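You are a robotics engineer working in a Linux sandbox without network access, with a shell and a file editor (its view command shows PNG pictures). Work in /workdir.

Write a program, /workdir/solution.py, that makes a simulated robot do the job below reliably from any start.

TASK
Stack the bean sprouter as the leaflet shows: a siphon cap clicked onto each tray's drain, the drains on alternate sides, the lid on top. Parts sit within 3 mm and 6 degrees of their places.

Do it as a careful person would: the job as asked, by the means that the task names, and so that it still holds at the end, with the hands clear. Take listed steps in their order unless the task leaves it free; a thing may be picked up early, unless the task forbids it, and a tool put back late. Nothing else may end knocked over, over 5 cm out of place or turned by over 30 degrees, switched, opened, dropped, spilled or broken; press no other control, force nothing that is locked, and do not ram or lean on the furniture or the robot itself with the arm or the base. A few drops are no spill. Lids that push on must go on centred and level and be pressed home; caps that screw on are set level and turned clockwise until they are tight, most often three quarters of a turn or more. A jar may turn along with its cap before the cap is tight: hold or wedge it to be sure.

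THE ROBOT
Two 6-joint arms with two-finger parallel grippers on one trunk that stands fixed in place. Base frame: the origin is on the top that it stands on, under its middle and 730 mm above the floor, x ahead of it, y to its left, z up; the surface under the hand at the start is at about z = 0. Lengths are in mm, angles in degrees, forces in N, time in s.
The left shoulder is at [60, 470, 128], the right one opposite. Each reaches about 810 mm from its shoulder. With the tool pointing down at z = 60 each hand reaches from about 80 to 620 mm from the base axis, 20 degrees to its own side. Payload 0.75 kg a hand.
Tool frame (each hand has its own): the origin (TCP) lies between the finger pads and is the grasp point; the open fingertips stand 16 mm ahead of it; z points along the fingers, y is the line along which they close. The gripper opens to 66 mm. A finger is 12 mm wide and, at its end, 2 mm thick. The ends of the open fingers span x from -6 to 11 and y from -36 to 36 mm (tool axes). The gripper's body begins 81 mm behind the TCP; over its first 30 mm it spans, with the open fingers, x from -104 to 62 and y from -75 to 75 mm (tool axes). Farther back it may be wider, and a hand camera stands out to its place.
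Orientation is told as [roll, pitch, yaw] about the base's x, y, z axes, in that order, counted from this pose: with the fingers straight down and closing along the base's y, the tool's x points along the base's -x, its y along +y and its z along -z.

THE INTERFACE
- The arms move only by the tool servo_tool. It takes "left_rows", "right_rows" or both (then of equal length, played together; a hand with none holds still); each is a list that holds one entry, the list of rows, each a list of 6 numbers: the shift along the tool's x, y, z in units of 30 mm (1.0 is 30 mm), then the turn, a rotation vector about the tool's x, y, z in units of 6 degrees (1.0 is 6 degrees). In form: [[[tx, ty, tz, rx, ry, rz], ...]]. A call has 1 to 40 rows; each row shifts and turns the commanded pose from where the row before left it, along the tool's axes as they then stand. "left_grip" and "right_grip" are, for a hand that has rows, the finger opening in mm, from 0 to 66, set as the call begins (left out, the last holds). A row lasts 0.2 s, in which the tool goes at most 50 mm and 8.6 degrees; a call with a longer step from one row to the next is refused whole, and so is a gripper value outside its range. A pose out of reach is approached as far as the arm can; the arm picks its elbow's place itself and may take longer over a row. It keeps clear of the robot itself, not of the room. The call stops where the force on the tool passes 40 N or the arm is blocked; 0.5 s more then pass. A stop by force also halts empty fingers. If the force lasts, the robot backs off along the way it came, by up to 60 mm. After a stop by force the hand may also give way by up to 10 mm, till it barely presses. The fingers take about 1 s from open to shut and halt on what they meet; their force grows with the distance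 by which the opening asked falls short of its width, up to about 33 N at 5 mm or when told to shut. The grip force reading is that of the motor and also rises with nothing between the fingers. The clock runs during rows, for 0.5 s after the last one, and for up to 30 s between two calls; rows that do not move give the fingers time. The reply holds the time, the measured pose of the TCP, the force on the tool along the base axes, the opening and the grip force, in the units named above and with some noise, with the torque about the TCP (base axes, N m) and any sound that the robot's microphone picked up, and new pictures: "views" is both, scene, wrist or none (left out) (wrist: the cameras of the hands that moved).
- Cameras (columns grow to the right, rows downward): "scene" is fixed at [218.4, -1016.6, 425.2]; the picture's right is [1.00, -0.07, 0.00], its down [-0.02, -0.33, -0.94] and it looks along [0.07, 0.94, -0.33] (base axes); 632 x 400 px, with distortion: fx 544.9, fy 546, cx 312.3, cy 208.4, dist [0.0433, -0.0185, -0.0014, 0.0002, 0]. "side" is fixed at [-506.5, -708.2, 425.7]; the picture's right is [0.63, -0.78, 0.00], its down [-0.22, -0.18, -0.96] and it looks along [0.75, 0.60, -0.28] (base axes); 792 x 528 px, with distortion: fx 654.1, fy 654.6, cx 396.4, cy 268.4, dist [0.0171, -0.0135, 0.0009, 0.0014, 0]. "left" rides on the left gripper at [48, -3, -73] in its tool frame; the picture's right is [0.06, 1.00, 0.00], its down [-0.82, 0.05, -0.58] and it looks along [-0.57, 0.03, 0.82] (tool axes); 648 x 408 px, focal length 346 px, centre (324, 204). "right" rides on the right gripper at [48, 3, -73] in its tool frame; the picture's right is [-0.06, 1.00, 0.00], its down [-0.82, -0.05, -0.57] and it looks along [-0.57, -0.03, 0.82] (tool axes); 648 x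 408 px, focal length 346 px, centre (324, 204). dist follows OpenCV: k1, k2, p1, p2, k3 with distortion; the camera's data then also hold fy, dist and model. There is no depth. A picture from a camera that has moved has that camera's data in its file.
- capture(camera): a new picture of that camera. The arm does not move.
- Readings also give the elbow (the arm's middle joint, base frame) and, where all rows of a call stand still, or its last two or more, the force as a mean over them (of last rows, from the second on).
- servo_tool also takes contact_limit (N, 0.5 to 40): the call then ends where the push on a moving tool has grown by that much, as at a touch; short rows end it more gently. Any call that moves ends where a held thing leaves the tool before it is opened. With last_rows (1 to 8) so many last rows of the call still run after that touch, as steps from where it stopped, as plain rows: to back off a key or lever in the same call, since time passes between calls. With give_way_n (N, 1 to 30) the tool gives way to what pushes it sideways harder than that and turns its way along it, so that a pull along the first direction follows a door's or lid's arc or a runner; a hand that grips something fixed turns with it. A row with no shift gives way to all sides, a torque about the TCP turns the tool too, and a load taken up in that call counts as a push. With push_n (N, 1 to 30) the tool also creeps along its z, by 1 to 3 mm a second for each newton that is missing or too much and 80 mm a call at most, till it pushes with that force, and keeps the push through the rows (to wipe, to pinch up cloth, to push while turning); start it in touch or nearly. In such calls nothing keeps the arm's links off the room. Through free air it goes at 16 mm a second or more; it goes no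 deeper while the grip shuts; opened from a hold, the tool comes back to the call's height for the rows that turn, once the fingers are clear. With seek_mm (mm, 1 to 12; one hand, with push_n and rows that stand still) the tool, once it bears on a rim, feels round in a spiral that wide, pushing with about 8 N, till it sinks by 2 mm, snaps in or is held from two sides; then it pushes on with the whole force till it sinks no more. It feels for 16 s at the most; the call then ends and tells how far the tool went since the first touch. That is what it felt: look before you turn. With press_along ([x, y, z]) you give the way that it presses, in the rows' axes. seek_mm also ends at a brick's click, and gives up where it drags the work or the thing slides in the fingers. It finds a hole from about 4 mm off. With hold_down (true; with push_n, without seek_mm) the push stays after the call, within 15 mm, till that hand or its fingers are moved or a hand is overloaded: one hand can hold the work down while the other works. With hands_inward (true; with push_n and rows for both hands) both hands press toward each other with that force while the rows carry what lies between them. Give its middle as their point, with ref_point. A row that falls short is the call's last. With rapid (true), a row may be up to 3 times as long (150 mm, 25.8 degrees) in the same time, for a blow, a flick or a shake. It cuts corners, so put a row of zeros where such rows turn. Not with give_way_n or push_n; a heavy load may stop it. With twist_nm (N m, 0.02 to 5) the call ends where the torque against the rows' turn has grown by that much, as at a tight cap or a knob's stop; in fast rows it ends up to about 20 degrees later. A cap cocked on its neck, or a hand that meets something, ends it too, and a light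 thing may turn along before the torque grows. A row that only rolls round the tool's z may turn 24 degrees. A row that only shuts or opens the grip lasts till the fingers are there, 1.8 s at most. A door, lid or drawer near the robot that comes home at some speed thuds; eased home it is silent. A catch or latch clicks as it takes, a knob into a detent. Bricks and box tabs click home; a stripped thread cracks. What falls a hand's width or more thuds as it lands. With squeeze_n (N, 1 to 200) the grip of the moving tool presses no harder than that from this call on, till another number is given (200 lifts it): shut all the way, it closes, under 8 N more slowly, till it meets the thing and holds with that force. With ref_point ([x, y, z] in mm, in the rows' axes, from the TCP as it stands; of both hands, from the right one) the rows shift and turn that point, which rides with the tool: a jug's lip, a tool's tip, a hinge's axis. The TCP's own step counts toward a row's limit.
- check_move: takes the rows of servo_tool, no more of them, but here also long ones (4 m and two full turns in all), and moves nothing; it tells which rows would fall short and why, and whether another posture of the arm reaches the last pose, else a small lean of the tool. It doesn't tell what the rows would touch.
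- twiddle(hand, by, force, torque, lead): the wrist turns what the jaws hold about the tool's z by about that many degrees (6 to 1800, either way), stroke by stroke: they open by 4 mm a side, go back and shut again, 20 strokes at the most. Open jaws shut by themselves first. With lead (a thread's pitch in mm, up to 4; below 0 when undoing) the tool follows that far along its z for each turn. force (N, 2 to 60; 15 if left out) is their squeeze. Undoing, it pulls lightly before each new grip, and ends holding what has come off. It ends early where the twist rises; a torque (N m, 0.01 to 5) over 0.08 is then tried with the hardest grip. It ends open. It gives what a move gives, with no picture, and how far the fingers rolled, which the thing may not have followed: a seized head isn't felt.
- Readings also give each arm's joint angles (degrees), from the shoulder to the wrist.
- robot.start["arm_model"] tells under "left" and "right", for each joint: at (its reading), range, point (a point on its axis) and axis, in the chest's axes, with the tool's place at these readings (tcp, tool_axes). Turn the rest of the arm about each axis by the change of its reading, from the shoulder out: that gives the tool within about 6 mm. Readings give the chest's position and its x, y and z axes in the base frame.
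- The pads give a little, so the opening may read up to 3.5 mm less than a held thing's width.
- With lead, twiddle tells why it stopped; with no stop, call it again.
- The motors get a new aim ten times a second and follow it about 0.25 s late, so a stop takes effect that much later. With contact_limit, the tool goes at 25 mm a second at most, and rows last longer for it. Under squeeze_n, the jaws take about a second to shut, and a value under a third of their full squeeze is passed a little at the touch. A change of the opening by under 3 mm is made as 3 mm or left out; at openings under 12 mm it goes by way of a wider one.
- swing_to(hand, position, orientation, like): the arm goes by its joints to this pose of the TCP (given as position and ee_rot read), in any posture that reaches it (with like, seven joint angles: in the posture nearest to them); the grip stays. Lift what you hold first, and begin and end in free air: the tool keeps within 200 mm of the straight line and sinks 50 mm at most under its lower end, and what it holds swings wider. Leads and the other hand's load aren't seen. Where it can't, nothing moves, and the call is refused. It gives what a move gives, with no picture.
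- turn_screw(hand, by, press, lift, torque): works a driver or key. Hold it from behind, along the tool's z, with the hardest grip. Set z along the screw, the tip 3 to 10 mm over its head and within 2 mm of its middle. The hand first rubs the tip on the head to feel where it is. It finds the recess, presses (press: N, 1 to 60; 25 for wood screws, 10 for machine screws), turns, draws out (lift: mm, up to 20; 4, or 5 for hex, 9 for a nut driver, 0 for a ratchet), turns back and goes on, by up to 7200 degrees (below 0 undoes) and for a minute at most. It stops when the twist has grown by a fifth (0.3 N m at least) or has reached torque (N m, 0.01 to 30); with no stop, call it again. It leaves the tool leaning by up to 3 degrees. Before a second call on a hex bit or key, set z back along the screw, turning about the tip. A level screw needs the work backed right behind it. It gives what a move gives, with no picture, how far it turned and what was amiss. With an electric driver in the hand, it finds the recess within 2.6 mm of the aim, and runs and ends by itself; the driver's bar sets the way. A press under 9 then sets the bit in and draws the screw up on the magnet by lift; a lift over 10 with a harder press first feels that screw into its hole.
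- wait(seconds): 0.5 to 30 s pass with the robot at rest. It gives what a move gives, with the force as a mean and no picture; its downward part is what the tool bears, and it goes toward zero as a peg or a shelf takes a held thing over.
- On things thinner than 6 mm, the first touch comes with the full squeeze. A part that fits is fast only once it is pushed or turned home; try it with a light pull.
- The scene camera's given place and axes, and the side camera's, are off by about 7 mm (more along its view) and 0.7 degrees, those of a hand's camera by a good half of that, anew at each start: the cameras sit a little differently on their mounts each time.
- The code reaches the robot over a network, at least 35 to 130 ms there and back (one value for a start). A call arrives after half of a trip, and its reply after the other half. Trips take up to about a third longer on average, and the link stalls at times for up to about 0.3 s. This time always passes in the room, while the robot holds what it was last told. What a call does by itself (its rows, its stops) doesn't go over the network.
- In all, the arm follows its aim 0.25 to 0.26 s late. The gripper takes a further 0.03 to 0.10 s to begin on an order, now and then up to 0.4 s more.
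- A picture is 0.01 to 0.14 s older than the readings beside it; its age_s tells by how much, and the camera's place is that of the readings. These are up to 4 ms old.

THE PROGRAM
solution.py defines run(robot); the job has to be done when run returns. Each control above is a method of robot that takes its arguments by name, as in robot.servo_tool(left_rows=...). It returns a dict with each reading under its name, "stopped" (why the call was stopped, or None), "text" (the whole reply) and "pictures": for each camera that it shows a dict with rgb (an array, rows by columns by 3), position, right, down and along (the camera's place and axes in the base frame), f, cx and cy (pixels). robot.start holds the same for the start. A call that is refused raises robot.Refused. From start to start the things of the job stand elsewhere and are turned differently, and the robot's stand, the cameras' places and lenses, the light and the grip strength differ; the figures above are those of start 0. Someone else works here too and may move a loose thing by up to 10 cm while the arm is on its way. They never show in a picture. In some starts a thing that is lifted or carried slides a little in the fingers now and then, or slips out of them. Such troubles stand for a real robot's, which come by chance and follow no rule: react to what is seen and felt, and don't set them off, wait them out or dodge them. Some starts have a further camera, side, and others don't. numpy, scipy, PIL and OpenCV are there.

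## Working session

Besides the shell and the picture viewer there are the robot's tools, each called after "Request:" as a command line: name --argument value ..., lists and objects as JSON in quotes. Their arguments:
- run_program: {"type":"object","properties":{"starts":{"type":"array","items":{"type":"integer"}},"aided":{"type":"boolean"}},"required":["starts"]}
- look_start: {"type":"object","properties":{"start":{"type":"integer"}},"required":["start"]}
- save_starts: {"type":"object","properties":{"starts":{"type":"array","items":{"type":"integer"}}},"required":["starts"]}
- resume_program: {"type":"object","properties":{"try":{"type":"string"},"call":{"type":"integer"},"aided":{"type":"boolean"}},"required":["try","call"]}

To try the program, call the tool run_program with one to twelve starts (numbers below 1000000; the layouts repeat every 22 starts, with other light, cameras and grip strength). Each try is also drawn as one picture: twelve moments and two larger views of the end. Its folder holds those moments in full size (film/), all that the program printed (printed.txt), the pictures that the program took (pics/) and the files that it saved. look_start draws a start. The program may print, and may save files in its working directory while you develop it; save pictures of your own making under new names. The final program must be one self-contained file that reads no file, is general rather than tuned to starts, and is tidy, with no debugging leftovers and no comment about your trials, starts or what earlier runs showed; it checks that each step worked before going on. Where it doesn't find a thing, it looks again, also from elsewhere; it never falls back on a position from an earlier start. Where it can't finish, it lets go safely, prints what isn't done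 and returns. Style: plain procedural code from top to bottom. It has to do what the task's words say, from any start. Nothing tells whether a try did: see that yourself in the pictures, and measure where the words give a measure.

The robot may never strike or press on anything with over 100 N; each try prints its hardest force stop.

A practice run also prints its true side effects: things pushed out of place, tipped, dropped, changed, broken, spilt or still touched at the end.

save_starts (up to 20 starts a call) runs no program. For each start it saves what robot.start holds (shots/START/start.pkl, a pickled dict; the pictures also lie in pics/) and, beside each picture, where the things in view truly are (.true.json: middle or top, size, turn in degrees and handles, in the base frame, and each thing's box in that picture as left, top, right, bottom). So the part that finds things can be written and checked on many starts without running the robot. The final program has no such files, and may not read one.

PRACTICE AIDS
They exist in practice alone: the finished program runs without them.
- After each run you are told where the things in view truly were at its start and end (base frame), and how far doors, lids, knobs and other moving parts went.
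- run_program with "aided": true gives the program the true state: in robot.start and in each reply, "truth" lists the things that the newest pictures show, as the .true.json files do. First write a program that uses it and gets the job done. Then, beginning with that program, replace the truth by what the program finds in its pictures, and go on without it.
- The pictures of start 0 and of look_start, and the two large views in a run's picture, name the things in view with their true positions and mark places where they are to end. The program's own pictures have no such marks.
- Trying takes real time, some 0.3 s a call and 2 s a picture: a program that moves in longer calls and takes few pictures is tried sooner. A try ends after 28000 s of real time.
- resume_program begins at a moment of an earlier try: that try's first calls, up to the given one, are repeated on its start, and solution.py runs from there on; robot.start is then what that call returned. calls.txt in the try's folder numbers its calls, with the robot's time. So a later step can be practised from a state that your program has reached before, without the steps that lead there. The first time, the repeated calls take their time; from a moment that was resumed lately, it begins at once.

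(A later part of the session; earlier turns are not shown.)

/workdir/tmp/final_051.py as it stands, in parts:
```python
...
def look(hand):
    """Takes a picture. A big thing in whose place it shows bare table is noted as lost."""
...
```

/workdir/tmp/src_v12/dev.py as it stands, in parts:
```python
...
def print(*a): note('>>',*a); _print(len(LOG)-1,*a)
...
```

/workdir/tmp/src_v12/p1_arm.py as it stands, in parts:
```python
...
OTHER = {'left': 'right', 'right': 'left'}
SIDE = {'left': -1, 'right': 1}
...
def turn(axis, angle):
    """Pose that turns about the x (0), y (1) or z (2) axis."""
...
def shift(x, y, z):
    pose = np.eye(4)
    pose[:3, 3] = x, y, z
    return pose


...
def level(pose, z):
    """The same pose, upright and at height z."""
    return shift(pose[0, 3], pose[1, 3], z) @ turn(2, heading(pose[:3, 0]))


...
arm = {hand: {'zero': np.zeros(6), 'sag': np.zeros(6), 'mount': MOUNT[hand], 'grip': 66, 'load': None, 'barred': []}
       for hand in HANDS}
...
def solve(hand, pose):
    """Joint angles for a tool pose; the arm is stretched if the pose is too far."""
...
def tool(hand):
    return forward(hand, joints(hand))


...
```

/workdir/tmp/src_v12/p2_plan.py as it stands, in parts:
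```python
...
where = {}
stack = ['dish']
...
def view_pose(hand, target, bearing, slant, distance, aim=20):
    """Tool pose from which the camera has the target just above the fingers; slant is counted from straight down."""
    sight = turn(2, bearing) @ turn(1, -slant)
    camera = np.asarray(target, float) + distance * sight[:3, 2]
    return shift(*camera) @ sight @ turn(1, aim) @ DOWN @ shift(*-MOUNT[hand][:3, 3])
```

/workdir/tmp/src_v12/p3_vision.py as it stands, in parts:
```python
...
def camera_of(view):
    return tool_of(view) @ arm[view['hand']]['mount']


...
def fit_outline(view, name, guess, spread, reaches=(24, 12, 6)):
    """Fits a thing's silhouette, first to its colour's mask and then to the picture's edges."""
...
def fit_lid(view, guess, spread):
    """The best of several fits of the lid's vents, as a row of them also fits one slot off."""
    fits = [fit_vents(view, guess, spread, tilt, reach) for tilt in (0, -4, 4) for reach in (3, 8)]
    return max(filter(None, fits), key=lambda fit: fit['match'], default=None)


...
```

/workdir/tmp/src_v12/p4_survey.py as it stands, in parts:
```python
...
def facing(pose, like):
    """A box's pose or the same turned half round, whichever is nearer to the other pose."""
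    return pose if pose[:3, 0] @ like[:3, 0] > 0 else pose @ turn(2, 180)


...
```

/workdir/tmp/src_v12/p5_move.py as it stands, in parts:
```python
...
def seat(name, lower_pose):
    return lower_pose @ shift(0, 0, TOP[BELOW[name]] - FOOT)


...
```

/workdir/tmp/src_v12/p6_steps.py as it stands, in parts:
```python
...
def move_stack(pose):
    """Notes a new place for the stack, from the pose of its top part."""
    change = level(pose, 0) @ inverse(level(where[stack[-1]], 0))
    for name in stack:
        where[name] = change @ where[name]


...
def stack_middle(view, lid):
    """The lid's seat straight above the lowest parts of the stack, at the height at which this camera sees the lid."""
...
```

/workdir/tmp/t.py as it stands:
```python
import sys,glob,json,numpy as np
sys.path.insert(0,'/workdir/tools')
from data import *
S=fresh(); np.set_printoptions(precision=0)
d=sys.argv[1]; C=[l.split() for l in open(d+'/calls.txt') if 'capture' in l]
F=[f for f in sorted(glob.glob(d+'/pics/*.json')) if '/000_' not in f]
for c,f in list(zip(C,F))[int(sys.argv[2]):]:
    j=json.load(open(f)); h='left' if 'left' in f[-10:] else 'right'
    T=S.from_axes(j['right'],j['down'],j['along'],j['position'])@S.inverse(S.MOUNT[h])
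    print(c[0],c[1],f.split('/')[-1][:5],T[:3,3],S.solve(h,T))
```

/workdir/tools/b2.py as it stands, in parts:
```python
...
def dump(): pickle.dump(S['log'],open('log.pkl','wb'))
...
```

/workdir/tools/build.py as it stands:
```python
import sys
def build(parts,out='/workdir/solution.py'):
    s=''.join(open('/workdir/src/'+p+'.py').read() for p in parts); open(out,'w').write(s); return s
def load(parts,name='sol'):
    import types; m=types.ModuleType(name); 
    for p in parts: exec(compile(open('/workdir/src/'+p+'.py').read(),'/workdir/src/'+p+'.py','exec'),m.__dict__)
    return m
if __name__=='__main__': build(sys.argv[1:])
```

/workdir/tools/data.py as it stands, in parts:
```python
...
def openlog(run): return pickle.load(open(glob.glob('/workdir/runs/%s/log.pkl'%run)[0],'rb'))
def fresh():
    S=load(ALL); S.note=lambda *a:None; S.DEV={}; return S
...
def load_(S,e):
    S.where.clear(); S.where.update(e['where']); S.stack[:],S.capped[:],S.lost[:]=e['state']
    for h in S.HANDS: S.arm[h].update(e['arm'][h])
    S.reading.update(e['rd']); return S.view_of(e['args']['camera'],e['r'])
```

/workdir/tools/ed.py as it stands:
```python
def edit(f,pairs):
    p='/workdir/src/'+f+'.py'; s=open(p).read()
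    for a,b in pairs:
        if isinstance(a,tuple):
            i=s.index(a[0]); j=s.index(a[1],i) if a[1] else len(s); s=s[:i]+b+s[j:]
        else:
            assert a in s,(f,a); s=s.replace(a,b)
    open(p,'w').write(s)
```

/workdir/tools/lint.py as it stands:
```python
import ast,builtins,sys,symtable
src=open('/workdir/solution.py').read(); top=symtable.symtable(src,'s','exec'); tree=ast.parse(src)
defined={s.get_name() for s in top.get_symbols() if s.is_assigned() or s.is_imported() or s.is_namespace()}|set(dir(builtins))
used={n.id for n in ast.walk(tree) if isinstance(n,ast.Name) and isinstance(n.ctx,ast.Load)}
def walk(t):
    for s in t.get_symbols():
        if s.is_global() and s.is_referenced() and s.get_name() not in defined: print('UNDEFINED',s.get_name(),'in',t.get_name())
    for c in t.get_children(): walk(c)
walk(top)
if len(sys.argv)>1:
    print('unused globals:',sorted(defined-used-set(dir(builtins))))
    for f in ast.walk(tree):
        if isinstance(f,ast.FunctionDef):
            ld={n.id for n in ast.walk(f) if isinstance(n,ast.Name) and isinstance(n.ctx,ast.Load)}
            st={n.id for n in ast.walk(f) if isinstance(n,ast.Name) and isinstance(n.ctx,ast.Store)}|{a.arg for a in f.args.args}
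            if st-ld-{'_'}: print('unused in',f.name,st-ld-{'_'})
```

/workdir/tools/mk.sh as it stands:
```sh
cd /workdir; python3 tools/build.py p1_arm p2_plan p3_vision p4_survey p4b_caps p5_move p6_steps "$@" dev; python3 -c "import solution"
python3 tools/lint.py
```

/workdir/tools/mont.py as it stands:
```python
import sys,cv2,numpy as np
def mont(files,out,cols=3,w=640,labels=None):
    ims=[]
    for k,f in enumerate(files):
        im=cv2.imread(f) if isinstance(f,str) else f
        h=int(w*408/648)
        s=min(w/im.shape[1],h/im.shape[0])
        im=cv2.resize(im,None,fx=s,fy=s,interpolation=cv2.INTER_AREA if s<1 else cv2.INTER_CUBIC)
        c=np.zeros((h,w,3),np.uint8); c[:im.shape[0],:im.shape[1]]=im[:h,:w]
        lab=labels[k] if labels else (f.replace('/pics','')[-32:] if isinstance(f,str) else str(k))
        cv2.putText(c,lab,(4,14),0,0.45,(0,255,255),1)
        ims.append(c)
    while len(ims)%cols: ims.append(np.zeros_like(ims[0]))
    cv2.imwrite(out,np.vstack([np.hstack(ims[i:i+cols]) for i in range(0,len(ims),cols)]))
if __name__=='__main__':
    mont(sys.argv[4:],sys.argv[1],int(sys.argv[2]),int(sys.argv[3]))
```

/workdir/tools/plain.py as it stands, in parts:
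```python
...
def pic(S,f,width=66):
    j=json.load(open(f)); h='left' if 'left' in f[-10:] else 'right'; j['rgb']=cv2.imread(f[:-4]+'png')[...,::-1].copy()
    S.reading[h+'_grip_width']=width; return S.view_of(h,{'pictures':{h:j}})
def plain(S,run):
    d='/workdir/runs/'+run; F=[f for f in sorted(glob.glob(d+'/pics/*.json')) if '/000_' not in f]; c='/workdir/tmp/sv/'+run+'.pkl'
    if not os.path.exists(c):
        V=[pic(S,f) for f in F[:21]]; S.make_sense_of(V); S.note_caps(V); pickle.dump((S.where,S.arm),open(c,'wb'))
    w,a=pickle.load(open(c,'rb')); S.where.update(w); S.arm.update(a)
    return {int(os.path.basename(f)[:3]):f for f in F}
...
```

```bash
cd /workdir && export OMP_NUM_THREADS=1; for s in 229 233 230; do echo "== $s"; python3 tmp/t.py runs/052_start$s 21 | tr -d '[]' | awk '{printf "%s(%d,%d,%d) ", $3,$4,$5,$6}'; echo; done; cat tools/ev_mid.py
```

```text
== 229
064_l(303,262,225) 068_l(380,188,93) 078_r(273,-182,211) 081_r(273,-182,211) 085_r(273,-182,211) 089_r(273,-182,211) 093_r(273,-182,211) 097_r(273,-181,211) 101_r(273,-181,211) 107_r(425,-352,99) 111_r(401,-282,55) 123_r(397,-294,45) 135_r(400,-294,57) 146_r(404,-294,50) 156_r(398,-293,59) 164_r(399,-292,50) 167_r(234,-31,142) 174_r(230,-29,137) 189_l(172,433,224) 192_l(281,426,89) 201_r(275,-183,252) 203_r(275,-183,252) 207_r(275,-183,252) 211_r(275,-182,252) 215_r(275,-182,252) 218_r(275,-182,252) 224_r(388,-294,97) 227_r(387,-225,58) 239_r(406,-267,48) 249_r(395,-260,59) 256_r(398,-259,51) 258_r(323,-20,187) 268_r(321,-21,189) 279_r(319,-18,177) 292_r(240,-277,222) 296_r(266,-233,91) 304_l(363,127,269) 307_l(363,127,268) 311_l(363,127,268) 318_l(363,127,267) 320_l(363,127,267) 323_l(363,127,266) 326_l(363,127,266) 334_r(261,-371,97) 339_r(186,-375,54) 347_r(216,-354,47) 357_r(222,-347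,60) 367_r(222,-342,50) 377_r(219,-355,57) 385_r(220,-357,50) 388_r(227,-36,226) 402_r(223,-33,213) 415_r(260,-452,241) 419_r(298,-442,77) 427_l(363,134,298) 429_l(363,134,298) 433_l(363,134,297) 436_l(363,134,297) 438_l(363,134,297) 441_l(363,134,296) 442_l(363,134,296) 444_l(363,133,296) 464_l(363,133,296) 466_l(363,133,296) 492_l(363,133,296) 495_l(363,133,296) 
== 233
064_r(352,-5,121) 067_r(384,-3,53) 080_r(393,-164,46) 092_l(248,240,225) 096_l(219,172,90) 107_r(390,-100,211) 109_r(390,-100,210) 113_r(390,-100,210) 118_r(390,-100,210) 120_r(390,-100,210) 125_r(390,-100,208) 128_r(390,-100,208) 135_r(467,-189,90) 138_r(406,-165,50) 150_r(408,-171,41) 160_r(399,-162,56) 171_r(400,-163,49) 173_r(236,5,141) 184_r(239,5,134) 199_l(279,464,241) 202_l(266,456,90) 213_r(286,-156,252) 215_r(286,-155,252) 219_r(286,-155,252) 222_r(286,-155,252) 224_r(286,-155,252) 228_r(286,-155,252) 231_r(286,-155,251) 237_r(166,-211,93) 240_r(158,-129,53) 251_r(128,-139,48) 261_r(113,-129,54) 272_r(129,-123,46) 280_r(128,-134,60) 289_r(130,-136,50) 292_r(321,3,183) 304_r(322,5,173) 316_r(252,-242,227) 319_r(280,-204,84) 328_l(417,129,257) 333_l(417,129,255) 337_l(417,129,255) 348_l(417,129,255) 350_l(417,129,255) 355_l(417,129,254) 358_l(417,129,254) 366_r(247,-355,93) 370_r(174,-357,51) 380_r(252,-336,48) 390_r(254,-353,50) 401_r(257,-333,49) 411_r(261,-345,61) 420_r(259,-351,51) 423_r(228,0,220) 436_r(230,3,214) 447_r(346,-347,226) 450_r(429,-289,77) 459_l(326,155,322) 461_l(326,155,322) 465_l(326,155,322) 468_l(326,155,322) 470_l(326,155,322) 473_l(326,154,320) 474_l(326,154,320) 476_l(326,154,320) 501_l(327,154,320) 504_l(327,154,320) 
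== 230
063_l(279,276,223) 067_l(164,186,89) 076_r(342,-59,211) 079_r(342,-59,211) 083_r(342,-58,211) 086_r(342,-58,211) 090_r(343,-58,210) 093_r(343,-58,210) 100_r(294,-62,103) 106_r(352,-124,53) 114_r(132,-143,48) 125_r(121,-134,58) 137_r(121,-146,49) 149_r(132,-134,64) 157_r(132,-142,48) 160_r(187,-21,144) 174_r(189,-22,135) 187_l(286,439,224) 190_l(432,417,88) 198_r(119,-144,220) 200_r(119,-144,220) 204_r(119,-144,219) 209_r(119,-144,219) 212_r(119,-144,219) 215_r(119,-144,219) 219_r(119,-144,219) 225_r(153,-264,100) 228_r(171,-332,59) 239_r(162,-278,50) 248_r(167,-287,60) 257_r(168,-291,48) 260_r(226,51,183) 277_l(222,47,175) 290_r(254,-267,223) 295_r(302,-170,93) 303_l(297,165,260) 306_l(297,165,260) 311_l(297,165,260) 316_l(297,164,259) 318_l(297,164,259) 321_l(298,164,259) 324_l(298,164,259) 330_r(283,-269,100) 334_r(344,-236,56) 340_r(280,-311,259) 342_r(320,-138,263) 345_r(435,-284,257) 349_r(356,-238,93) 352_r(331,-171,49) 361_r(345,-161,48) 371_r(339,-178,59) 379_r(339,-172,48) 382_r(189,-22,221) 393_r(188,-25,215) 408_r(301,-430,224) 411_r(398,-415,77) 420_l(36,111,291) 422_l(36,111,292) 426_l(36,111,292) 430_l(36,111,292) 432_l(36,111,292) 435_l(37,112,294) 436_l(37,112,294) 438_l(37,112,294) 462_l(37,112,294) 465_l(37,112,295) 
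import sys,os; sys.path.insert(0,'/workdir/tools')
from data import *
S=fresh(); S.shear=lambda:''
# cache the straightening pictures
out=[]
for d in sorted(glob.glob('/workdir/runs/03[1-9]_start*')):
    if not os.path.exists(d+'/notes.txt'): continue
    N=[l.split() for l in open(d+'/notes.txt')]
    base=[int(l[0]) for l in N if l[1:2]==['base']]
    if not base: continue
    L=openlog(os.path.basename(d))
    for k in base:
        ref=max(j for j in range(k) if L[j]['tag']=='ref lid')
        T={n:t for t in L[k]['r']['truth'] for n in ('dish','green','yellow','orange','lid') if n in t['name']}
        pack=lambda j:dict(L[j],rd={q:v for q,v in [x for x in L[:j+1] if x['name']!='capture'][-1]['r'].items() if q!='pictures'})
        out.append(dict(run=os.path.basename(d),k=k,first=k==base[0],T=T,e=pack(k),ref=pack(ref)))
pickle.dump(out,open('/workdir/tmp/mid.pkl','wb')); print(len(out))
```

```bash
cd /workdir && export OMP_NUM_THREADS=1; R=runs/052_start; python3 tools/mont.py tmp/a.png 3 520 ${R}229/pics/201_right.png ${R}229/pics/427_left.png ${R}233/pics/459_left.png ${R}230/pics/420_left.png ${R}230/pics/436_left.png ${R}230/pics/465_left.png
```

```text
(no output)
```

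View /workdir/tmp/a.png

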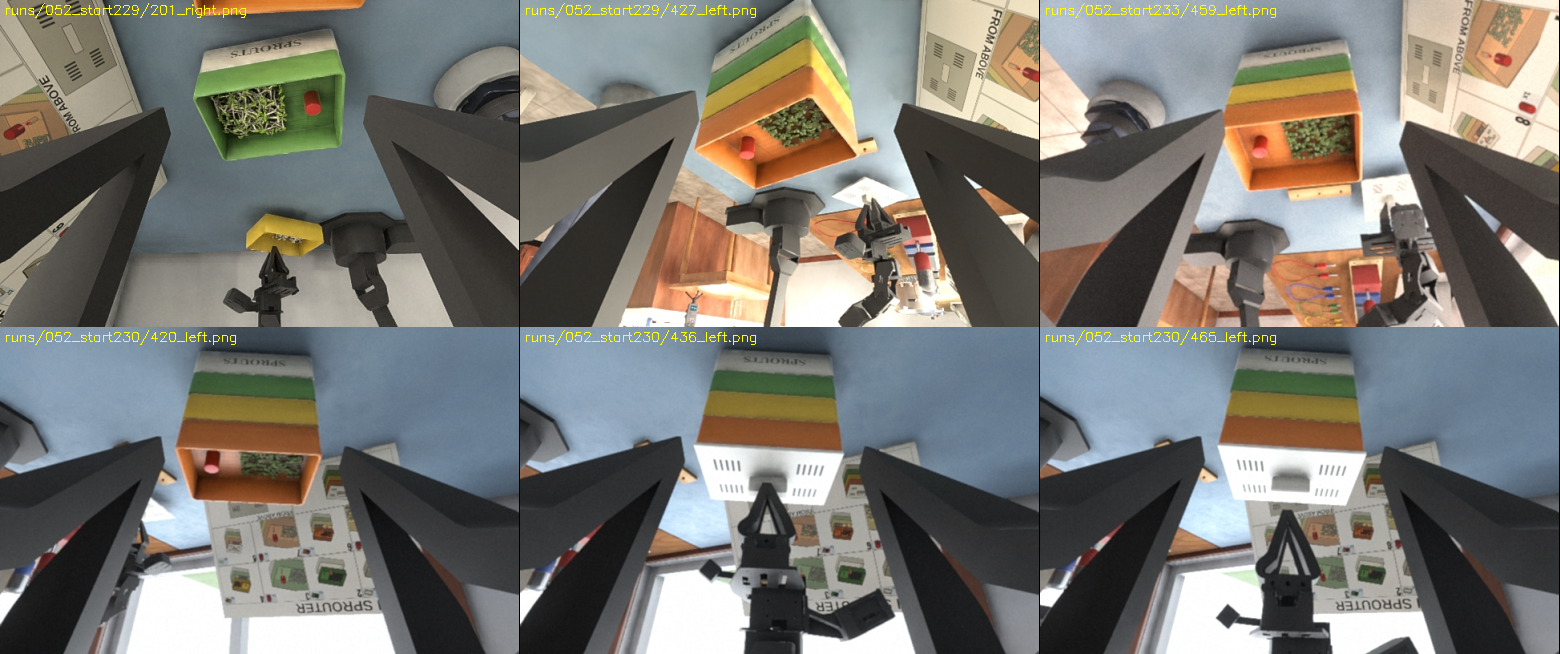

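```bash
cd /workdir && export OMP_NUM_THREADS=1; cat > tools/mid_cache.py <<'E'
import sys,os; sys.path.insert(0,'/workdir/tools')
from data import *
os.makedirs('/workdir/tmp/mid',exist_ok=True); n=0
for d in sorted(glob.glob('/workdir/runs/0[345]?_start*')):
    run=os.path.basename(d); c='/workdir/tmp/mid/'+run+'.pkl'
    if run<'033' or os.path.exists(c) or not os.path.exists(d+'/notes.txt') or not os.path.exists(d+'/log.pkl'): continue
    N=[l.split() for l in open(d+'/notes.txt')]
    base=[int(l[0]) for l in N if l[1:2]==['base']]
    if not base: continue
    L=openlog(run); out=[]; P={}
    def pack(j):
        if j not in P: P[j]=dict(L[j],rd={q:v for q,v in [x for x in L[:j+1] if x['name']!='capture'][-1]['r'].items() if q not in('pictures','truth')})
        return P[j]
    for k in base:
        refs=[j for j in range(k) if L[j]['tag']=='ref lid']
        T={n:t for t in L[k]['r'].get('truth',[]) for n in ('dish','green','yellow','orange','lid') if n in t['name']}
        if not refs or len(T)<5 or L[k]['name']!='capture': continue
        out.append(dict(run=run,k=k,first=not any(refs[-1]<b<k for b in base),T=T,e=pack(k),ref=pack(refs[-1])))
    pickle.dump(out,open(c,'wb')); n+=len(out)
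print(n)
E
time python3 tools/mid_cache.py; cat > tools/mid_fit.py <<'E'
import sys,os; sys.path.insert(0,'/workdir/tools')
from data import *
S=fresh(); S.shear=lambda:''; R=[]
for c in sorted(glob.glob('/workdir/tmp/mid/*.pkl')):
    for d in pickle.load(open(c,'rb')):
        if d['first']: continue
        v=load_(S,d['ref']); v0=v
        o=S.fit_outline(v,'orange',S.where['orange'],(8,8,3,3,3,5))
        v=load_(S,d['e']); h=S.OTHER[v['hand']]
        f=S.fit_lid(v,S.level(S.tool(h)@S.arm[h]['held'],S.where['orange'][2,3]+40),(6,6,6,3,3,3))
        if not f or f['match']<.3: continue
        lid=f['pose']; m=S.stack_middle(v,lid); T={n:np.array(t['centre']) for n,t in d['T'].items()}
        R.append(dict(run=d['run'],k=d['k'],off=(lid-m)[:2,3],true=(T['lid']-T['dish'])[:2],T=T,lid=lid,info=f['information'],match=f['match'],
                      orange=o and (o['pose'],o['information'],o['match']),cam=S.camera_of(v),cam0=S.camera_of(v0),q=v['q'],hand=v['hand']))
pickle.dump(R,open('/workdir/tmp/midfit.pkl','wb')); print(len(R))
E
time python3 tools/mid_fit.py
```

```text
201
116
real	0m7.741s
user	0m4.711s
sys	0m2.444s

real	0m46.183s
user	0m44.309s
sys	0m1.803s
```

```bash
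cd /workdir && export OMP_NUM_THREADS=1; cat > tmp/t6.py <<'E'
import pickle,numpy as np
np.set_printoptions(suppress=True,precision=2,linewidth=170)
R=pickle.load(open('/workdir/tmp/midfit.pkl','rb'))
def frame(r):
    a=(r['lid'][:2,3]-r['cam'][:2,3]); a/=np.linalg.norm(a); return np.array([a,[-a[1],a[0]]])
E=np.array([frame(r)@(r['off']-r['true']) for r in R])
Ln=np.array([frame(r)@r['lid'][:2,2]*150 for r in R])
On=np.array([frame(r)@r['orange'][0][:2,2]*150 if r['orange'] else [0,0] for r in R])
print('n',len(R),'runs',len({r['run'] for r in R}),'err mean',E.mean(0),'sd',E.std(0),'|e| 50/90/max',np.percentile(np.linalg.norm(E,axis=1),[50,90,100]))
print('lid tilt mm mean',Ln.mean(0),'sd',Ln.std(0),' orange',On.mean(0),On.std(0))
for j,nm in enumerate(('along','across')):
    for X,t in ((Ln[:,[j]],'lid'),(On[:,[j]],'orange'),(np.c_[Ln[:,j],On[:,j]],'both')):
        A=np.c_[X,np.ones(len(X))]; c=np.linalg.lstsq(A,E[:,j],rcond=None)[0]; print(nm,t,c,'res sd %.2f'%(E[:,j]-A@c).std())
for i in np.argsort(-np.linalg.norm(E,axis=1))[:14]: print(R[i]['run'],R[i]['k'],R[i]['hand'],'e',E[i],'lid',Ln[i],'orange',On[i],'q',R[i]['q'].round())
E
python3 tmp/t6.py
cat > tmp/t7.py <<'E'
import sys; sys.path.insert(0,'/workdir/tools')
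from plain import *
S=fresh(); S.shear=lambda:''; F=plain(S,'052_start230')
base=S.facing(S.where['dish'],S.turn(2,-119))
for i,n in enumerate(S.TRAYS): S.where[n]=S.shift(0,0,39+40*i)@base@S.turn(2,180*i); S.stack.append(n)
v=pic(S,F[420]); print('q',v['q'],S.arm['left']['zero'],S.arm['left']['sag'])
f=S.fit_outline(v,'orange',S.where['orange'],(8,8,3,3,3,5)); print('orange free',f['pose'][:3,3],f['pose'][:2,2]*150,f['match'])
f=S.fit_outline(v,'orange',S.where['orange'],(8,8,3,.15,.15,5)); S.move_stack(f['pose'])
for k in (436,462,465):
    v=pic(S,F[k]); f=S.fit_lid(v,S.seat('lid',S.where['orange']),(6,6,6,3,3,3)); m=S.stack_middle(v,f['pose']); print(k,'off',(f['pose']-m)[:2,3],'lid',f['pose'][:3,3],'tilt mm',f['pose'][:2,2]*150,f['match'])
E
python3 tmp/t7.py
```

```text
n 116 runs 84 err mean [ 0.03 -0.38] sd [0.66 0.69] |e| 50/90/max [0.81 1.49 2.57]
lid tilt mm mean [ 0.88 -0.93] sd [0.82 1.33]  orange [-0.6  -1.04] [1.49 1.24]
along lid [-0.03  0.06] res sd 0.66
along orange [0.07 0.08] res sd 0.65
along both [-0.11  0.1   0.19] res sd 0.65
across lid [ 0.1  -0.29] res sd 0.68
across orange [ 0.19 -0.19] res sd 0.65
across both [ 0.07  0.18 -0.14] res sd 0.65
045_start180 481 left e [ 0.63 -2.49] lid [-1.99 -0.53] orange [-3.56  0.44] q [-90.  -2.  76.  10. 101. -60.]
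047_start198 409 left e [ 1.17 -1.64] lid [ 0.64 -1.53] orange [ 0.7  -2.84] q [-37.  24.  47. -26. 111.  90.]
045_start180 452 left e [ 0.4  -1.92] lid [-0.89 -0.44] orange [-3.57  0.42] q [-90.  -2.  75.  10. 101. -60.]
050_start208 532 left e [-1.35 -1.41] lid [ 0.12 -2.32] orange [-2.22 -2.17] q [-106.   -5.   86.   22.   92.  -77.]
033_start86 420 left e [1.86 0.59] lid [0.33 0.44] orange [1.43 1.13] q [-45.  15.  60. -20. 104.  86.]
040_start131 462 left e [-0.74 -1.67] lid [ 0.56 -1.65] orange [-3.67 -1.11] q [-111.   -3.   84.   24.   96.  -76.]
050_start208 505 left e [-0.86 -1.61] lid [ 0.08 -2.38] orange [-2.23 -2.16] q [-106.   -5.   86.   22.   92.  -77.]
042_start150 470 left e [-0.61  1.51] lid [ 1.16 -0.63] orange [-0.25  0.23] q [-49.  -5.  78.  -9.  98.  38.]
042_start155 426 left e [-0.27 -1.6 ] lid [ 1.37 -1.31] orange [-2.66 -1.59] q [-44.  -6.  87. -17.  88.  59.]
050_start208 561 left e [-0.8  -1.38] lid [ 0.07 -2.47] orange [-2.24 -2.14] q [-106.   -5.   86.   22.   92.  -77.]
037_start118 455 left e [1.49 0.39] lid [-0.47 -1.19] orange [-0.19 -0.09] q [-52.   6.  65.  -7. 100.  39.]
050_start200 458 left e [ 0.55 -1.4 ] lid [ 0.92 -0.22] orange [ 0.53 -0.35] q [-46.   3.  77. -19.  86.  56.]
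042_start146 395 left e [ 1.48 -0.19] lid [ 2.14 -1.33] orange [ 1.94 -3.86] q [-47.   6.  74. -22.  98.  79.]
045_start176 432 left e [-0.22 -1.44] lid [ 1.44 -1.58] orange [ 0.4  -2.23] q [-37.  25.  44. -26. 112.  89.]
q [-105.82   -4.95   86.73   22.05   91.29  -76.57] [0.17 0.34 0.44 0.85 1.31 3.38] [ 0.   -0.06 -0.29  0.15  0.4   0.  ]
orange free [208.57  14.88 118.84] [-5.18 -0.65] 0.8850574712643678
436 off [-3.23  0.22] lid [205.96  16.67 158.24] tilt mm [-1.4  -1.94] 0.9360479734150067
462 off [0.09 1.08] lid [209.42  18.28 157.9 ] tilt mm [-1.73 -2.24] 0.9022149220945468
465 off [-0.11  1.18] lid [209.08  18.53 158.21] tilt mm [-1.76 -1.98] 0.9708792374677776
```

```bash
cd /workdir && export OMP_NUM_THREADS=1; cat >> tmp/t6.py <<'E'
print()
Q=np.array([r['q'] for r in R]); B=np.array([np.degrees(np.arctan2(*frame(r)[0][::-1])) for r in R]); print({r['hand'] for r in R})
for lo,hi in ((-130,-95),(-95,-75),(-75,-55),(-55,-48),(-48,-42),(-42,-20)):
    s=(Q[:,0]>=lo)&(Q[:,0]<hi)
    if s.any(): print('waist',lo,hi,'n',s.sum(),'runs',len({r['run'] for r,x in zip(R,s) if x}),'bearing',B[s].min().round(),B[s].max().round(),'mean',E[s].mean(0),'sd',E[s].std(0),'orange',On[s].mean(0),'lid',Ln[s].mean(0))
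for i in np.argsort(Q[:,0])[:12]: print(R[i]['run'],R[i]['k'],'e',E[i],'b %.0f'%B[i],Q[i].round())
E
python3 tmp/t6.py | tail -21; cat tools/harness.py; cat > tmp/t8.py <<'E'
import sys; sys.path.insert(0,'/workdir/tools')
from data import *
S=fresh(); np.set_printoptions(precision=0)
for h in S.HANDS:
    print(h); print(np.array([S.solve(h,S.view_pose(h,(x,y*S.SIDE[h],20),b*S.SIDE[h],s,d)) for x,y,b,s,d in S.SURVEY]))
    break
E
python3 tmp/t8.py
```

```text
042_start146 395 left e [ 1.48 -0.19] lid [ 2.14 -1.33] orange [ 1.94 -3.86] q [-47.   6.  74. -22.  98.  79.]
045_start176 432 left e [-0.22 -1.44] lid [ 1.44 -1.58] orange [ 0.4  -2.23] q [-37.  25.  44. -26. 112.  89.]

{'right', 'left'}
waist -130 -95 n 17 runs 9 bearing -30.0 -28.0 mean [-0.49 -0.65] sd [0.55 0.74] orange [-2.41 -0.74] lid [ 0.08 -1.63]
waist -95 -75 n 11 runs 8 bearing -29.0 -12.0 mean [ 0.02 -0.71] sd [0.57 0.8 ] orange [-1.81 -0.38] lid [-0.21 -1.58]
waist -55 -48 n 16 runs 13 bearing -149.0 -87.0 mean [ 0.32 -0.02] sd [0.69 0.71] orange [ 0.18 -0.8 ] lid [ 0.79 -1.17]
waist -48 -42 n 37 runs 28 bearing -136.0 -89.0 mean [ 0.29 -0.3 ] sd [0.55 0.55] orange [-0.18 -1.04] lid [ 1.43 -0.62]
waist -42 -20 n 34 runs 25 bearing -137.0 -105.0 mean [-0.13 -0.44] sd [0.63 0.64] orange [-0.18 -1.6 ] lid [ 1.12 -0.67]
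047_start197 470 e [ 1.43 -0.06] b -28 [-112.   -4.   86.   24.   95.  -77.]
047_start197 495 e [-0.62 -0.86] b -28 [-112.   -4.   86.   24.   95.  -77.]
047_start197 441 e [-0.35 -1.12] b -28 [-112.   -4.   86.   24.   95.  -77.]
047_start197 524 e [-0.51 -1.28] b -28 [-112.   -4.   86.   24.   95.  -77.]
040_start131 462 e [-0.74 -1.67] b -28 [-111.   -3.   84.   24.   96.  -76.]
033_start77 481 e [-0.75  0.44] b -30 [-111.   -9.   90.   21.   94.  -81.]
042_start153 420 e [-0.2  -1.22] b -30 [-110.   -5.   87.   24.   95.  -76.]
037_start109 410 e [-0.58 -1.03] b -29 [-110.   -4.   86.   24.   95.  -76.]
041_start142 453 e [-0.73 -0.19] b -29 [-106.   -5.   86.   22.   92.  -77.]
041_start142 432 e [-0.59 -0.47] b -29 [-106.   -5.   86.   22.   92.  -77.]
050_start208 505 e [-0.86 -1.61] b -29 [-106.   -5.   86.   22.   92.  -77.]
050_start208 532 e [-1.35 -1.41] b -30 [-106.   -5.   86.   22.   92.  -77.]
import sys; sys.path.insert(0,'/workdir/tools')
from data import *
LAY=pickle.load(open('/workdir/tmp/layouts.pkl','rb'))
def put(S,h,pose):
    S.reading[h+'_position']=pose[:3,3]; S.reading[h+'_ee_rot']=S.Rotation.from_matrix((pose@S.inverse(S.DOWN))[:3,:3]).as_euler('xyz',degrees=True); S.reading[h+'_grip_width']=66.
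def setup(S,st,n=0,caps=False,rng=None):
    """layout st with n trays stacked"""
    P=LAY[st]; S.where.clear(); S.stack[:]=['dish']; S.capped[:]=[]; S.lost[:]=[]
    for h in S.HANDS: put(S,h,S.park(h)); S.arm[h].update(load=None,grip=66)
    for k,p in P.items():
        if k.startswith('cap'):
            if caps: S.where[k]=S.cap_frame(np.array(p['centre']),S.turn(2,rng.uniform(0,360))[:3,0])
        else: S.where[k]=p.copy()
    S.where['leaflet']=S.facing(S.where['leaflet'],S.turn(2,-90))
    for t in S.TRAYS[:n]:
        S.where[t]=S.seat(t,S.where[S.BELOW[t]])@S.turn(2,180); S.stack.append(t)
left
[[ -17.  -10.   89.   -3.  105.  -38.]
 [ -22.   -5.   87.    0.   98. -112.]
 [ -44.  -20.  105.    1.  100. -164.]
 [ -60.    6.   77.    0.   97. -150.]
 [ -47.   24.   50.   -3.  110.  -38.]
 [ -76.    8.   73.    8.   93.  -55.]
 [ -47.  -14.   96.    0.   93.   -2.]
 [ -62.    1.   83.   -5.   87.   28.]
 [ -57.   32.   39.   -5.  109.   92.]
 [ -62.   -0.   83.   -0.   97.  118.]
 [ -24.  -17.  101.   10.   93.  106.]]
```

```bash
cd /workdir && export OMP_NUM_THREADS=1; cat >> tmp/t6.py <<'E'
print('----')
def rep(t,X):
    n=np.linalg.norm(X,axis=1); print('%-28s rms'%t,np.sqrt((X**2).mean(0)),'|e| 50/90/97/max',np.percentile(n,[50,90,97,100]))
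rep('now',E)
rep('const',E-[0,-.4])
for k in (.2,.3,.4):
    rep('lid across %.1f'%k,E-k*Ln*[0,1]); rep('orange across %.1f'%k,E-k*On*[0,1]); rep('mean both axes %.1f'%k,E-k*(On+Ln)/2); rep('orange both axes %.1f'%k,E-k*On)
off=np.array([np.linalg.norm(r['off']) for r in R]); tr=np.array([np.linalg.norm(r['true']) for r in R])
print('share of rounds under',{t:round((off<t).mean(),2) for t in (.6,.7,.8,.9,1.1,1.3)})
for lo,hi in ((0,.6),(.6,.85),(.85,1.1),(1.1,1.6),(1.6,9)):
    s=(off>=lo)&(off<hi); print(lo,hi,s.sum(),'true rms %.2f max %.2f'%(np.sqrt((tr[s]**2).mean()),tr[s].max()))
O=np.array([frame(r)@r['off'] for r in R]); print('landing mean',O.mean(0),'sd',O.std(0))
E
python3 tmp/t6.py | sed -n '/----/,$p'
```

```text
----
now                          rms [0.66 0.79] |e| 50/90/97/max [0.81 1.49 1.96 2.57]
const                        rms [0.66 0.7 ] |e| 50/90/97/max [0.82 1.42 1.7  2.18]
lid across 0.2               rms [0.66 0.72] |e| 50/90/97/max [0.81 1.44 1.91 2.6 ]
orange across 0.2            rms [0.66 0.68] |e| 50/90/97/max [0.81 1.4  1.65 2.65]
mean both axes 0.2           rms [0.67 0.68] |e| 50/90/97/max [0.81 1.33 1.84 2.75]
orange both axes 0.2         rms [0.7  0.68] |e| 50/90/97/max [0.83 1.36 1.61 2.9 ]
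lid across 0.3               rms [0.66 0.74] |e| 50/90/97/max [0.8  1.4  1.88 3.55]
orange across 0.3            rms [0.66 0.67] |e| 50/90/97/max [0.8  1.33 1.68 2.69]
mean both axes 0.3           rms [0.7  0.66] |e| 50/90/97/max [0.78 1.29 1.99 2.87]
orange both axes 0.3         rms [0.77 0.67] |e| 50/90/97/max [0.86 1.4  1.82 3.12]
lid across 0.4               rms [0.66 0.79] |e| 50/90/97/max [0.76 1.37 1.89 4.51]
orange across 0.4            rms [0.66 0.7 ] |e| 50/90/97/max [0.84 1.37 1.72 2.74]
mean both axes 0.4           rms [0.74 0.67] |e| 50/90/97/max [0.8  1.33 2.07 3.02]
orange both axes 0.4         rms [0.86 0.7 ] |e| 50/90/97/max [0.93 1.51 2.15 3.36]
share of rounds under {0.6: np.float64(0.26), 0.7: np.float64(0.38), 0.8: np.float64(0.48), 0.9: np.float64(0.53), 1.1: np.float64(0.63), 1.3: np.float64(0.73)}
0 0.6 30 true rms 1.03 max 2.00
0.6 0.85 30 true rms 1.41 max 2.24
0.85 1.1 13 true rms 1.18 max 2.00
1.1 1.6 25 true rms 1.59 max 2.83
1.6 9 18 true rms 2.19 max 3.00
landing mean [-0.19  0.09] sd [0.84 0.79]
```

```bash
cd /workdir && export OMP_NUM_THREADS=1; python3 - <<'E'
import sys; sys.path.insert(0,'tools')
from ed import edit
edit('p6_steps',[("""    middle = stack_middle(look(eye), goal)
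    for _ in range(4):
""","""    middle = stack_middle(look(eye), goal)
    for within in (.7, .7, .8, .9, 1.1, 1.3, 1.5):
"""),("np.linalg.norm((lid - middle)[:2, 3]) < 1.1 and","np.linalg.norm((lid - middle)[:2, 3]) < within and")])
E
sh tools/mk.sh; diff -r src tmp/src_v12
```

```text
diff -r src/p6_steps.py tmp/src_v12/p6_steps.py
382c382
<     for within in (.7, .7, .8, .9, 1.1, 1.3, 1.5):
---
>     for _ in range(4):
396c396
<         if np.linalg.norm((lid - middle)[:2, 3]) < within and gap(level(middle, goal[2, 3]), lid) < SEATED:
---
>         if np.linalg.norm((lid - middle)[:2, 3]) < 1.1 and gap(level(middle, goal[2, 3]), lid) < SEATED:
```

Request:
run_program --starts '[230,180,208,197,131,203]' --aided true

```text
start 230: the program ran to its end; ended at 1011 s after 445 calls; force stops 0; side effects: none; picture: runs/053_start230/film.png
truly, at the start (base frame, mm): sprouter drip dish middle [206.0, 13.0, 23.0], turned -119.0 degrees; green sprouting tray middle [212.0, 215.0, 23.0], turned -66.0 degrees; yellow sprouting tray middle [380.0, 437.0, 23.0], turned 82.0 degrees; orange sprouting tray middle [244.0, -170.0, 23.0], turned 90.0 degrees; vented sprouter lid middle [393.0, -419.0, 15.0], turned -101.0 degrees; siphon cap middle [345.0, -234.0, 9.0], turned 27.0 degrees; siphon cap middle [353.0, -125.0, 9.0], turned 134.0 degrees; siphon cap middle [165.0, -346.0, 9.0], turned 99.0 degrees; leaflet middle [502.0, -27.0, 133.0], turned -92.0 degrees; peg rack middle [278.0, -278.0, 9.0], turned -90.0 degrees
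truly, at the end (base frame, mm): sprouter drip dish middle [206.0, 12.0, 23.0], turned -119.0 degrees; green sprouting tray middle [207.0, 13.0, 62.0], turned -119.0 degrees; yellow sprouting tray middle [208.0, 14.0, 102.0], turned 60.0 degrees; orange sprouting tray middle [208.0, 13.0, 142.0], turned -119.0 degrees; vented sprouter lid middle [207.0, 13.0, 174.0], turned -119.0 degrees; siphon cap middle [186.0, -26.0, 140.0], turned 177.0 degrees; siphon cap middle [185.0, -26.0, 60.0], turned -87.0 degrees; siphon cap middle [230.0, 53.0, 100.0], turned -24.0 degrees; peg rack middle [278.0, -278.0, 9.0], turned -90.0 degrees; red plug middle [245.0, -670.0, 8.0], turned -90.0 degrees; red plug middle [245.0, -750.0, 8.0], turned -90.0 degrees; red lead middle [124.0, -710.0, 3.0]
445 The sprouter is stacked.

start 180: the program ran to its end; ended at 1038 s after 486 calls; force stops 0; side effects: none; picture: runs/053_start180/film.png
truly, at the start (base frame, mm): sprouter drip dish middle [250.0, 29.0, 23.0], turned -26.0 degrees; green sprouting tray middle [194.0, 204.0, 23.0], turned 7.0 degrees; yellow sprouting tray middle [267.0, 413.0, 23.0], turned 31.0 degrees; orange sprouting tray middle [231.0, -148.0, 23.0], turned 88.0 degrees; vented sprouter lid middle [382.0, -410.0, 15.0], turned 125.0 degrees; siphon cap middle [332.0, -126.0, 9.0], turned 145.0 degrees; siphon cap middle [148.0, -150.0, 9.0], turned -126.0 degrees; siphon cap middle [135.0, -87.0, 9.0], turned 15.0 degrees; leaflet middle [533.0, 106.0, 133.0], turned -79.0 degrees; peg rack middle [278.0, -278.0, 9.0], turned -90.0 degrees
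truly, at the end (base frame, mm): sprouter drip dish middle [250.0, 29.0, 23.0], turned -26.0 degrees; green sprouting tray middle [251.0, 29.0, 62.0], turned -26.0 degrees; yellow sprouting tray middle [251.0, 30.0, 102.0], turned 154.0 degrees; orange sprouting tray middle [250.0, 30.0, 142.0], turned -26.0 degrees; vented sprouter lid middle [251.0, 29.0, 174.0], turned 154.0 degrees; siphon cap middle [210.0, 49.0, 100.0], turned -59.0 degrees; siphon cap middle [291.0, 10.0, 140.0], turned 171.0 degrees; siphon cap middle [292.0, 10.0, 60.0], turned 173.0 degrees; peg rack middle [278.0, -278.0, 9.0], turned -90.0 degrees; red plug middle [245.0, -670.0, 8.0], turned -90.0 degrees; red plug middle [245.0, -750.0, 8.0], turned -90.0 degrees; red lead middle [124.0, -710.0, 3.0]
172 Trying again: yellow is not where it was.
486 The sprouter is stacked.

start 208: the program ran to its end; ended at 1039 s after 482 calls; force stops 0; side effects: none; picture: runs/053_start208/film.png
truly, at the start (base frame, mm): sprouter drip dish middle [206.0, 13.0, 23.0], turned -119.0 degrees; green sprouting tray middle [212.0, 215.0, 23.0], turned -66.0 degrees; yellow sprouting tray middle [380.0, 437.0, 23.0], turned 82.0 degrees; orange sprouting tray middle [244.0, -170.0, 23.0], turned 90.0 degrees; vented sprouter lid middle [393.0, -419.0, 15.0], turned -101.0 degrees; siphon cap middle [345.0, -234.0, 9.0], turned 27.0 degrees; siphon cap middle [353.0, -125.0, 9.0], turned 134.0 degrees; siphon cap middle [165.0, -346.0, 9.0], turned 99.0 degrees; leaflet middle [502.0, -27.0, 133.0], turned -92.0 degrees; peg rack middle [278.0, -278.0, 9.0], turned -90.0 degrees
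truly, at the end (base frame, mm): sprouter drip dish middle [206.0, 12.0, 23.0], turned -119.0 degrees; green sprouting tray middle [206.0, 13.0, 62.0], turned -120.0 degrees; yellow sprouting tray middle [207.0, 13.0, 102.0], turned 60.0 degrees; orange sprouting tray middle [208.0, 14.0, 142.0], turned -120.0 degrees; vented sprouter lid middle [207.0, 13.0, 174.0], turned -120.0 degrees; siphon cap middle [185.0, -25.0, 140.0], turned 177.0 degrees; siphon cap middle [184.0, -26.0, 60.0], turned 47.0 degrees; siphon cap middle [229.0, 52.0, 100.0], turned -16.0 degrees; peg rack middle [278.0, -278.0, 9.0], turned -90.0 degrees; red plug middle [245.0, -670.0, 8.0], turned -90.0 degrees; red lead middle [124.0, -710.0, 3.0]
286 Trying again: the orange is not seen in the hand.
482 The sprouter is stacked.

start 197: the program ran to its end; ended at 1198 s after 544 calls; force stops 0; side effects: none; picture: runs/053_start197/film.png
truly, at the start (base frame, mm): sprouter drip dish middle [172.0, 25.0, 23.0], turned -121.0 degrees; green sprouting tray middle [288.0, 254.0, 23.0], turned 19.0 degrees; yellow sprouting tray middle [352.0, 439.0, 23.0], turned 144.0 degrees; orange sprouting tray middle [256.0, -153.0, 23.0], turned 170.0 degrees; vented sprouter lid middle [256.0, -456.0, 15.0], turned 69.0 degrees; siphon cap middle [424.0, -268.0, 9.0], turned -164.0 degrees; siphon cap middle [158.0, -296.0, 9.0], turned -103.0 degrees; siphon cap middle [131.0, -219.0, 9.0], turned -25.0 degrees; leaflet middle [551.0, 12.0, 133.0], turned -94.0 degrees; peg rack middle [278.0, -278.0, 9.0], turned -90.0 degrees
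truly, at the end (base frame, mm): sprouter drip dish middle [173.0, 23.0, 23.0], turned -123.0 degrees; green sprouting tray middle [174.0, 24.0, 62.0], turned -123.0 degrees; yellow sprouting tray middle [174.0, 24.0, 102.0], turned 57.0 degrees; orange sprouting tray middle [173.0, 24.0, 142.0], turned -123.0 degrees; vented sprouter lid middle [174.0, 24.0, 174.0], turned 57.0 degrees; siphon cap middle [149.0, -13.0, 140.0], turned -129.0 degrees; siphon cap middle [149.0, -14.0, 60.0], turned 4.0 degrees; siphon cap middle [199.0, 62.0, 100.0], turned 27.0 degrees; peg rack middle [278.0, -278.0, 9.0], turned -90.0 degrees; red plug middle [245.0, -670.0, 8.0], turned -90.0 degrees; red plug middle [245.0, -750.0, 8.0], turned -90.0 degrees; red lead middle [124.0, -710.0, 3.0]
198 Trying again: cap2 is not where it was.
456 Trying again: the lid has left the fingers.
544 The sprouter is stacked.

start 131: the program ran to its end; ended at 1384 s after 655 calls; force stops 1, the hardest at 40 N; side effects: none; picture: runs/053_start131/film.png
truly, at the start (base frame, mm): sprouter drip dish middle [172.0, 25.0, 23.0], turned -121.0 degrees; green sprouting tray middle [287.0, 255.0, 23.0], turned 19.0 degrees; yellow sprouting tray middle [352.0, 440.0, 23.0], turned 144.0 degrees; orange sprouting tray middle [256.0, -152.0, 23.0], turned 171.0 degrees; vented sprouter lid middle [256.0, -456.0, 15.0], turned 69.0 degrees; siphon cap middle [424.0, -268.0, 9.0], turned -164.0 degrees; siphon cap middle [158.0, -296.0, 9.0], turned -103.0 degrees; siphon cap middle [131.0, -219.0, 9.0], turned -25.0 degrees; peg rack middle [278.0, -278.0, 9.0], turned -90.0 degrees; leaflet middle [551.0, 12.0, 133.0], turned -94.0 degrees
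truly, at the end (base frame, mm): sprouter drip dish middle [172.0, 24.0, 23.0], turned -121.0 degrees; green sprouting tray middle [172.0, 24.0, 62.0], turned -122.0 degrees; yellow sprouting tray middle [171.0, 24.0, 102.0], turned 58.0 degrees; orange sprouting tray middle [172.0, 24.0, 142.0], turned -122.0 degrees; vented sprouter lid middle [172.0, 25.0, 174.0], turned 58.0 degrees; siphon cap middle [148.0, -14.0, 60.0], turned -162.0 degrees; siphon cap middle [195.0, 62.0, 100.0], turned 11.0 degrees; siphon cap middle [148.0, -14.0, 140.0], turned 66.0 degrees; peg rack middle [278.0, -278.0, 9.0], turned -90.0 degrees; red plug middle [245.0, -670.0, 8.0], turned -90.0 degrees; red plug middle [245.0, -750.0, 8.0], turned -90.0 degrees; red lead middle [124.0, -710.0, 3.0]
51 Trying again: green is not where it was.
171 Trying again: the right arm was stopped: stopped in row 1 (right hand): the force on the tool passed its limit at 40 N (the readings are from after the stop); the commanded pose is now the measured one.
537 Trying again: the right arm was stopped: stopped in row 2 (right hand): the held thing left the tool; the commanded pose is now the measured one.
655 The sprouter is stacked.

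start 203: the program ran to its end; ended at 1182 s after 573 calls; force stops 0; side effects: none; picture: runs/053_start203/film.png
truly, at the start (base frame, mm): sprouter drip dish middle [230.0, -21.0, 23.0], turned -95.0 degrees; green sprouting tray middle [211.0, 204.0, 23.0], turned 178.0 degrees; yellow sprouting tray middle [293.0, 388.0, 23.0], turned 157.0 degrees; orange sprouting tray middle [175.0, -225.0, 23.0], turned 174.0 degrees; vented sprouter lid middle [269.0, -434.0, 15.0], turned -174.0 degrees; siphon cap middle [400.0, -344.0, 9.0], turned -38.0 degrees; siphon cap middle [247.0, -526.0, 9.0], turned 110.0 degrees; siphon cap middle [178.0, -336.0, 9.0], turned -23.0 degrees; leaflet middle [534.0, -26.0, 133.0], turned -108.0 degrees; peg rack middle [314.0, -334.0, 9.0], turned -90.0 degrees
truly, at the end (base frame, mm): sprouter drip dish middle [234.0, -24.0, 23.0], turned -95.0 degrees; green sprouting tray middle [235.0, -23.0, 62.0], turned -95.0 degrees; yellow sprouting tray middle [236.0, -24.0, 102.0], turned 85.0 degrees; orange sprouting tray middle [236.0, -23.0, 142.0], turned -95.0 degrees; vented sprouter lid middle [237.0, -24.0, 174.0], turned -95.0 degrees; siphon cap middle [232.0, -68.0, 140.0], turned 114.0 degrees; siphon cap middle [231.0, -68.0, 60.0], turned 5.0 degrees; siphon cap middle [240.0, 21.0, 100.0], turned -2.0 degrees; peg rack middle [313.0, -333.0, 9.0], turned -90.0 degrees; red plug middle [245.0, -720.0, 8.0], turned -90.0 degrees; red lead middle [124.0, -760.0, 3.0]; red plug middle [245.0, -800.0, 8.0], turned -90.0 degrees
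451 Trying again: the lid has left the fingers.
573 The sprouter is stacked.
```

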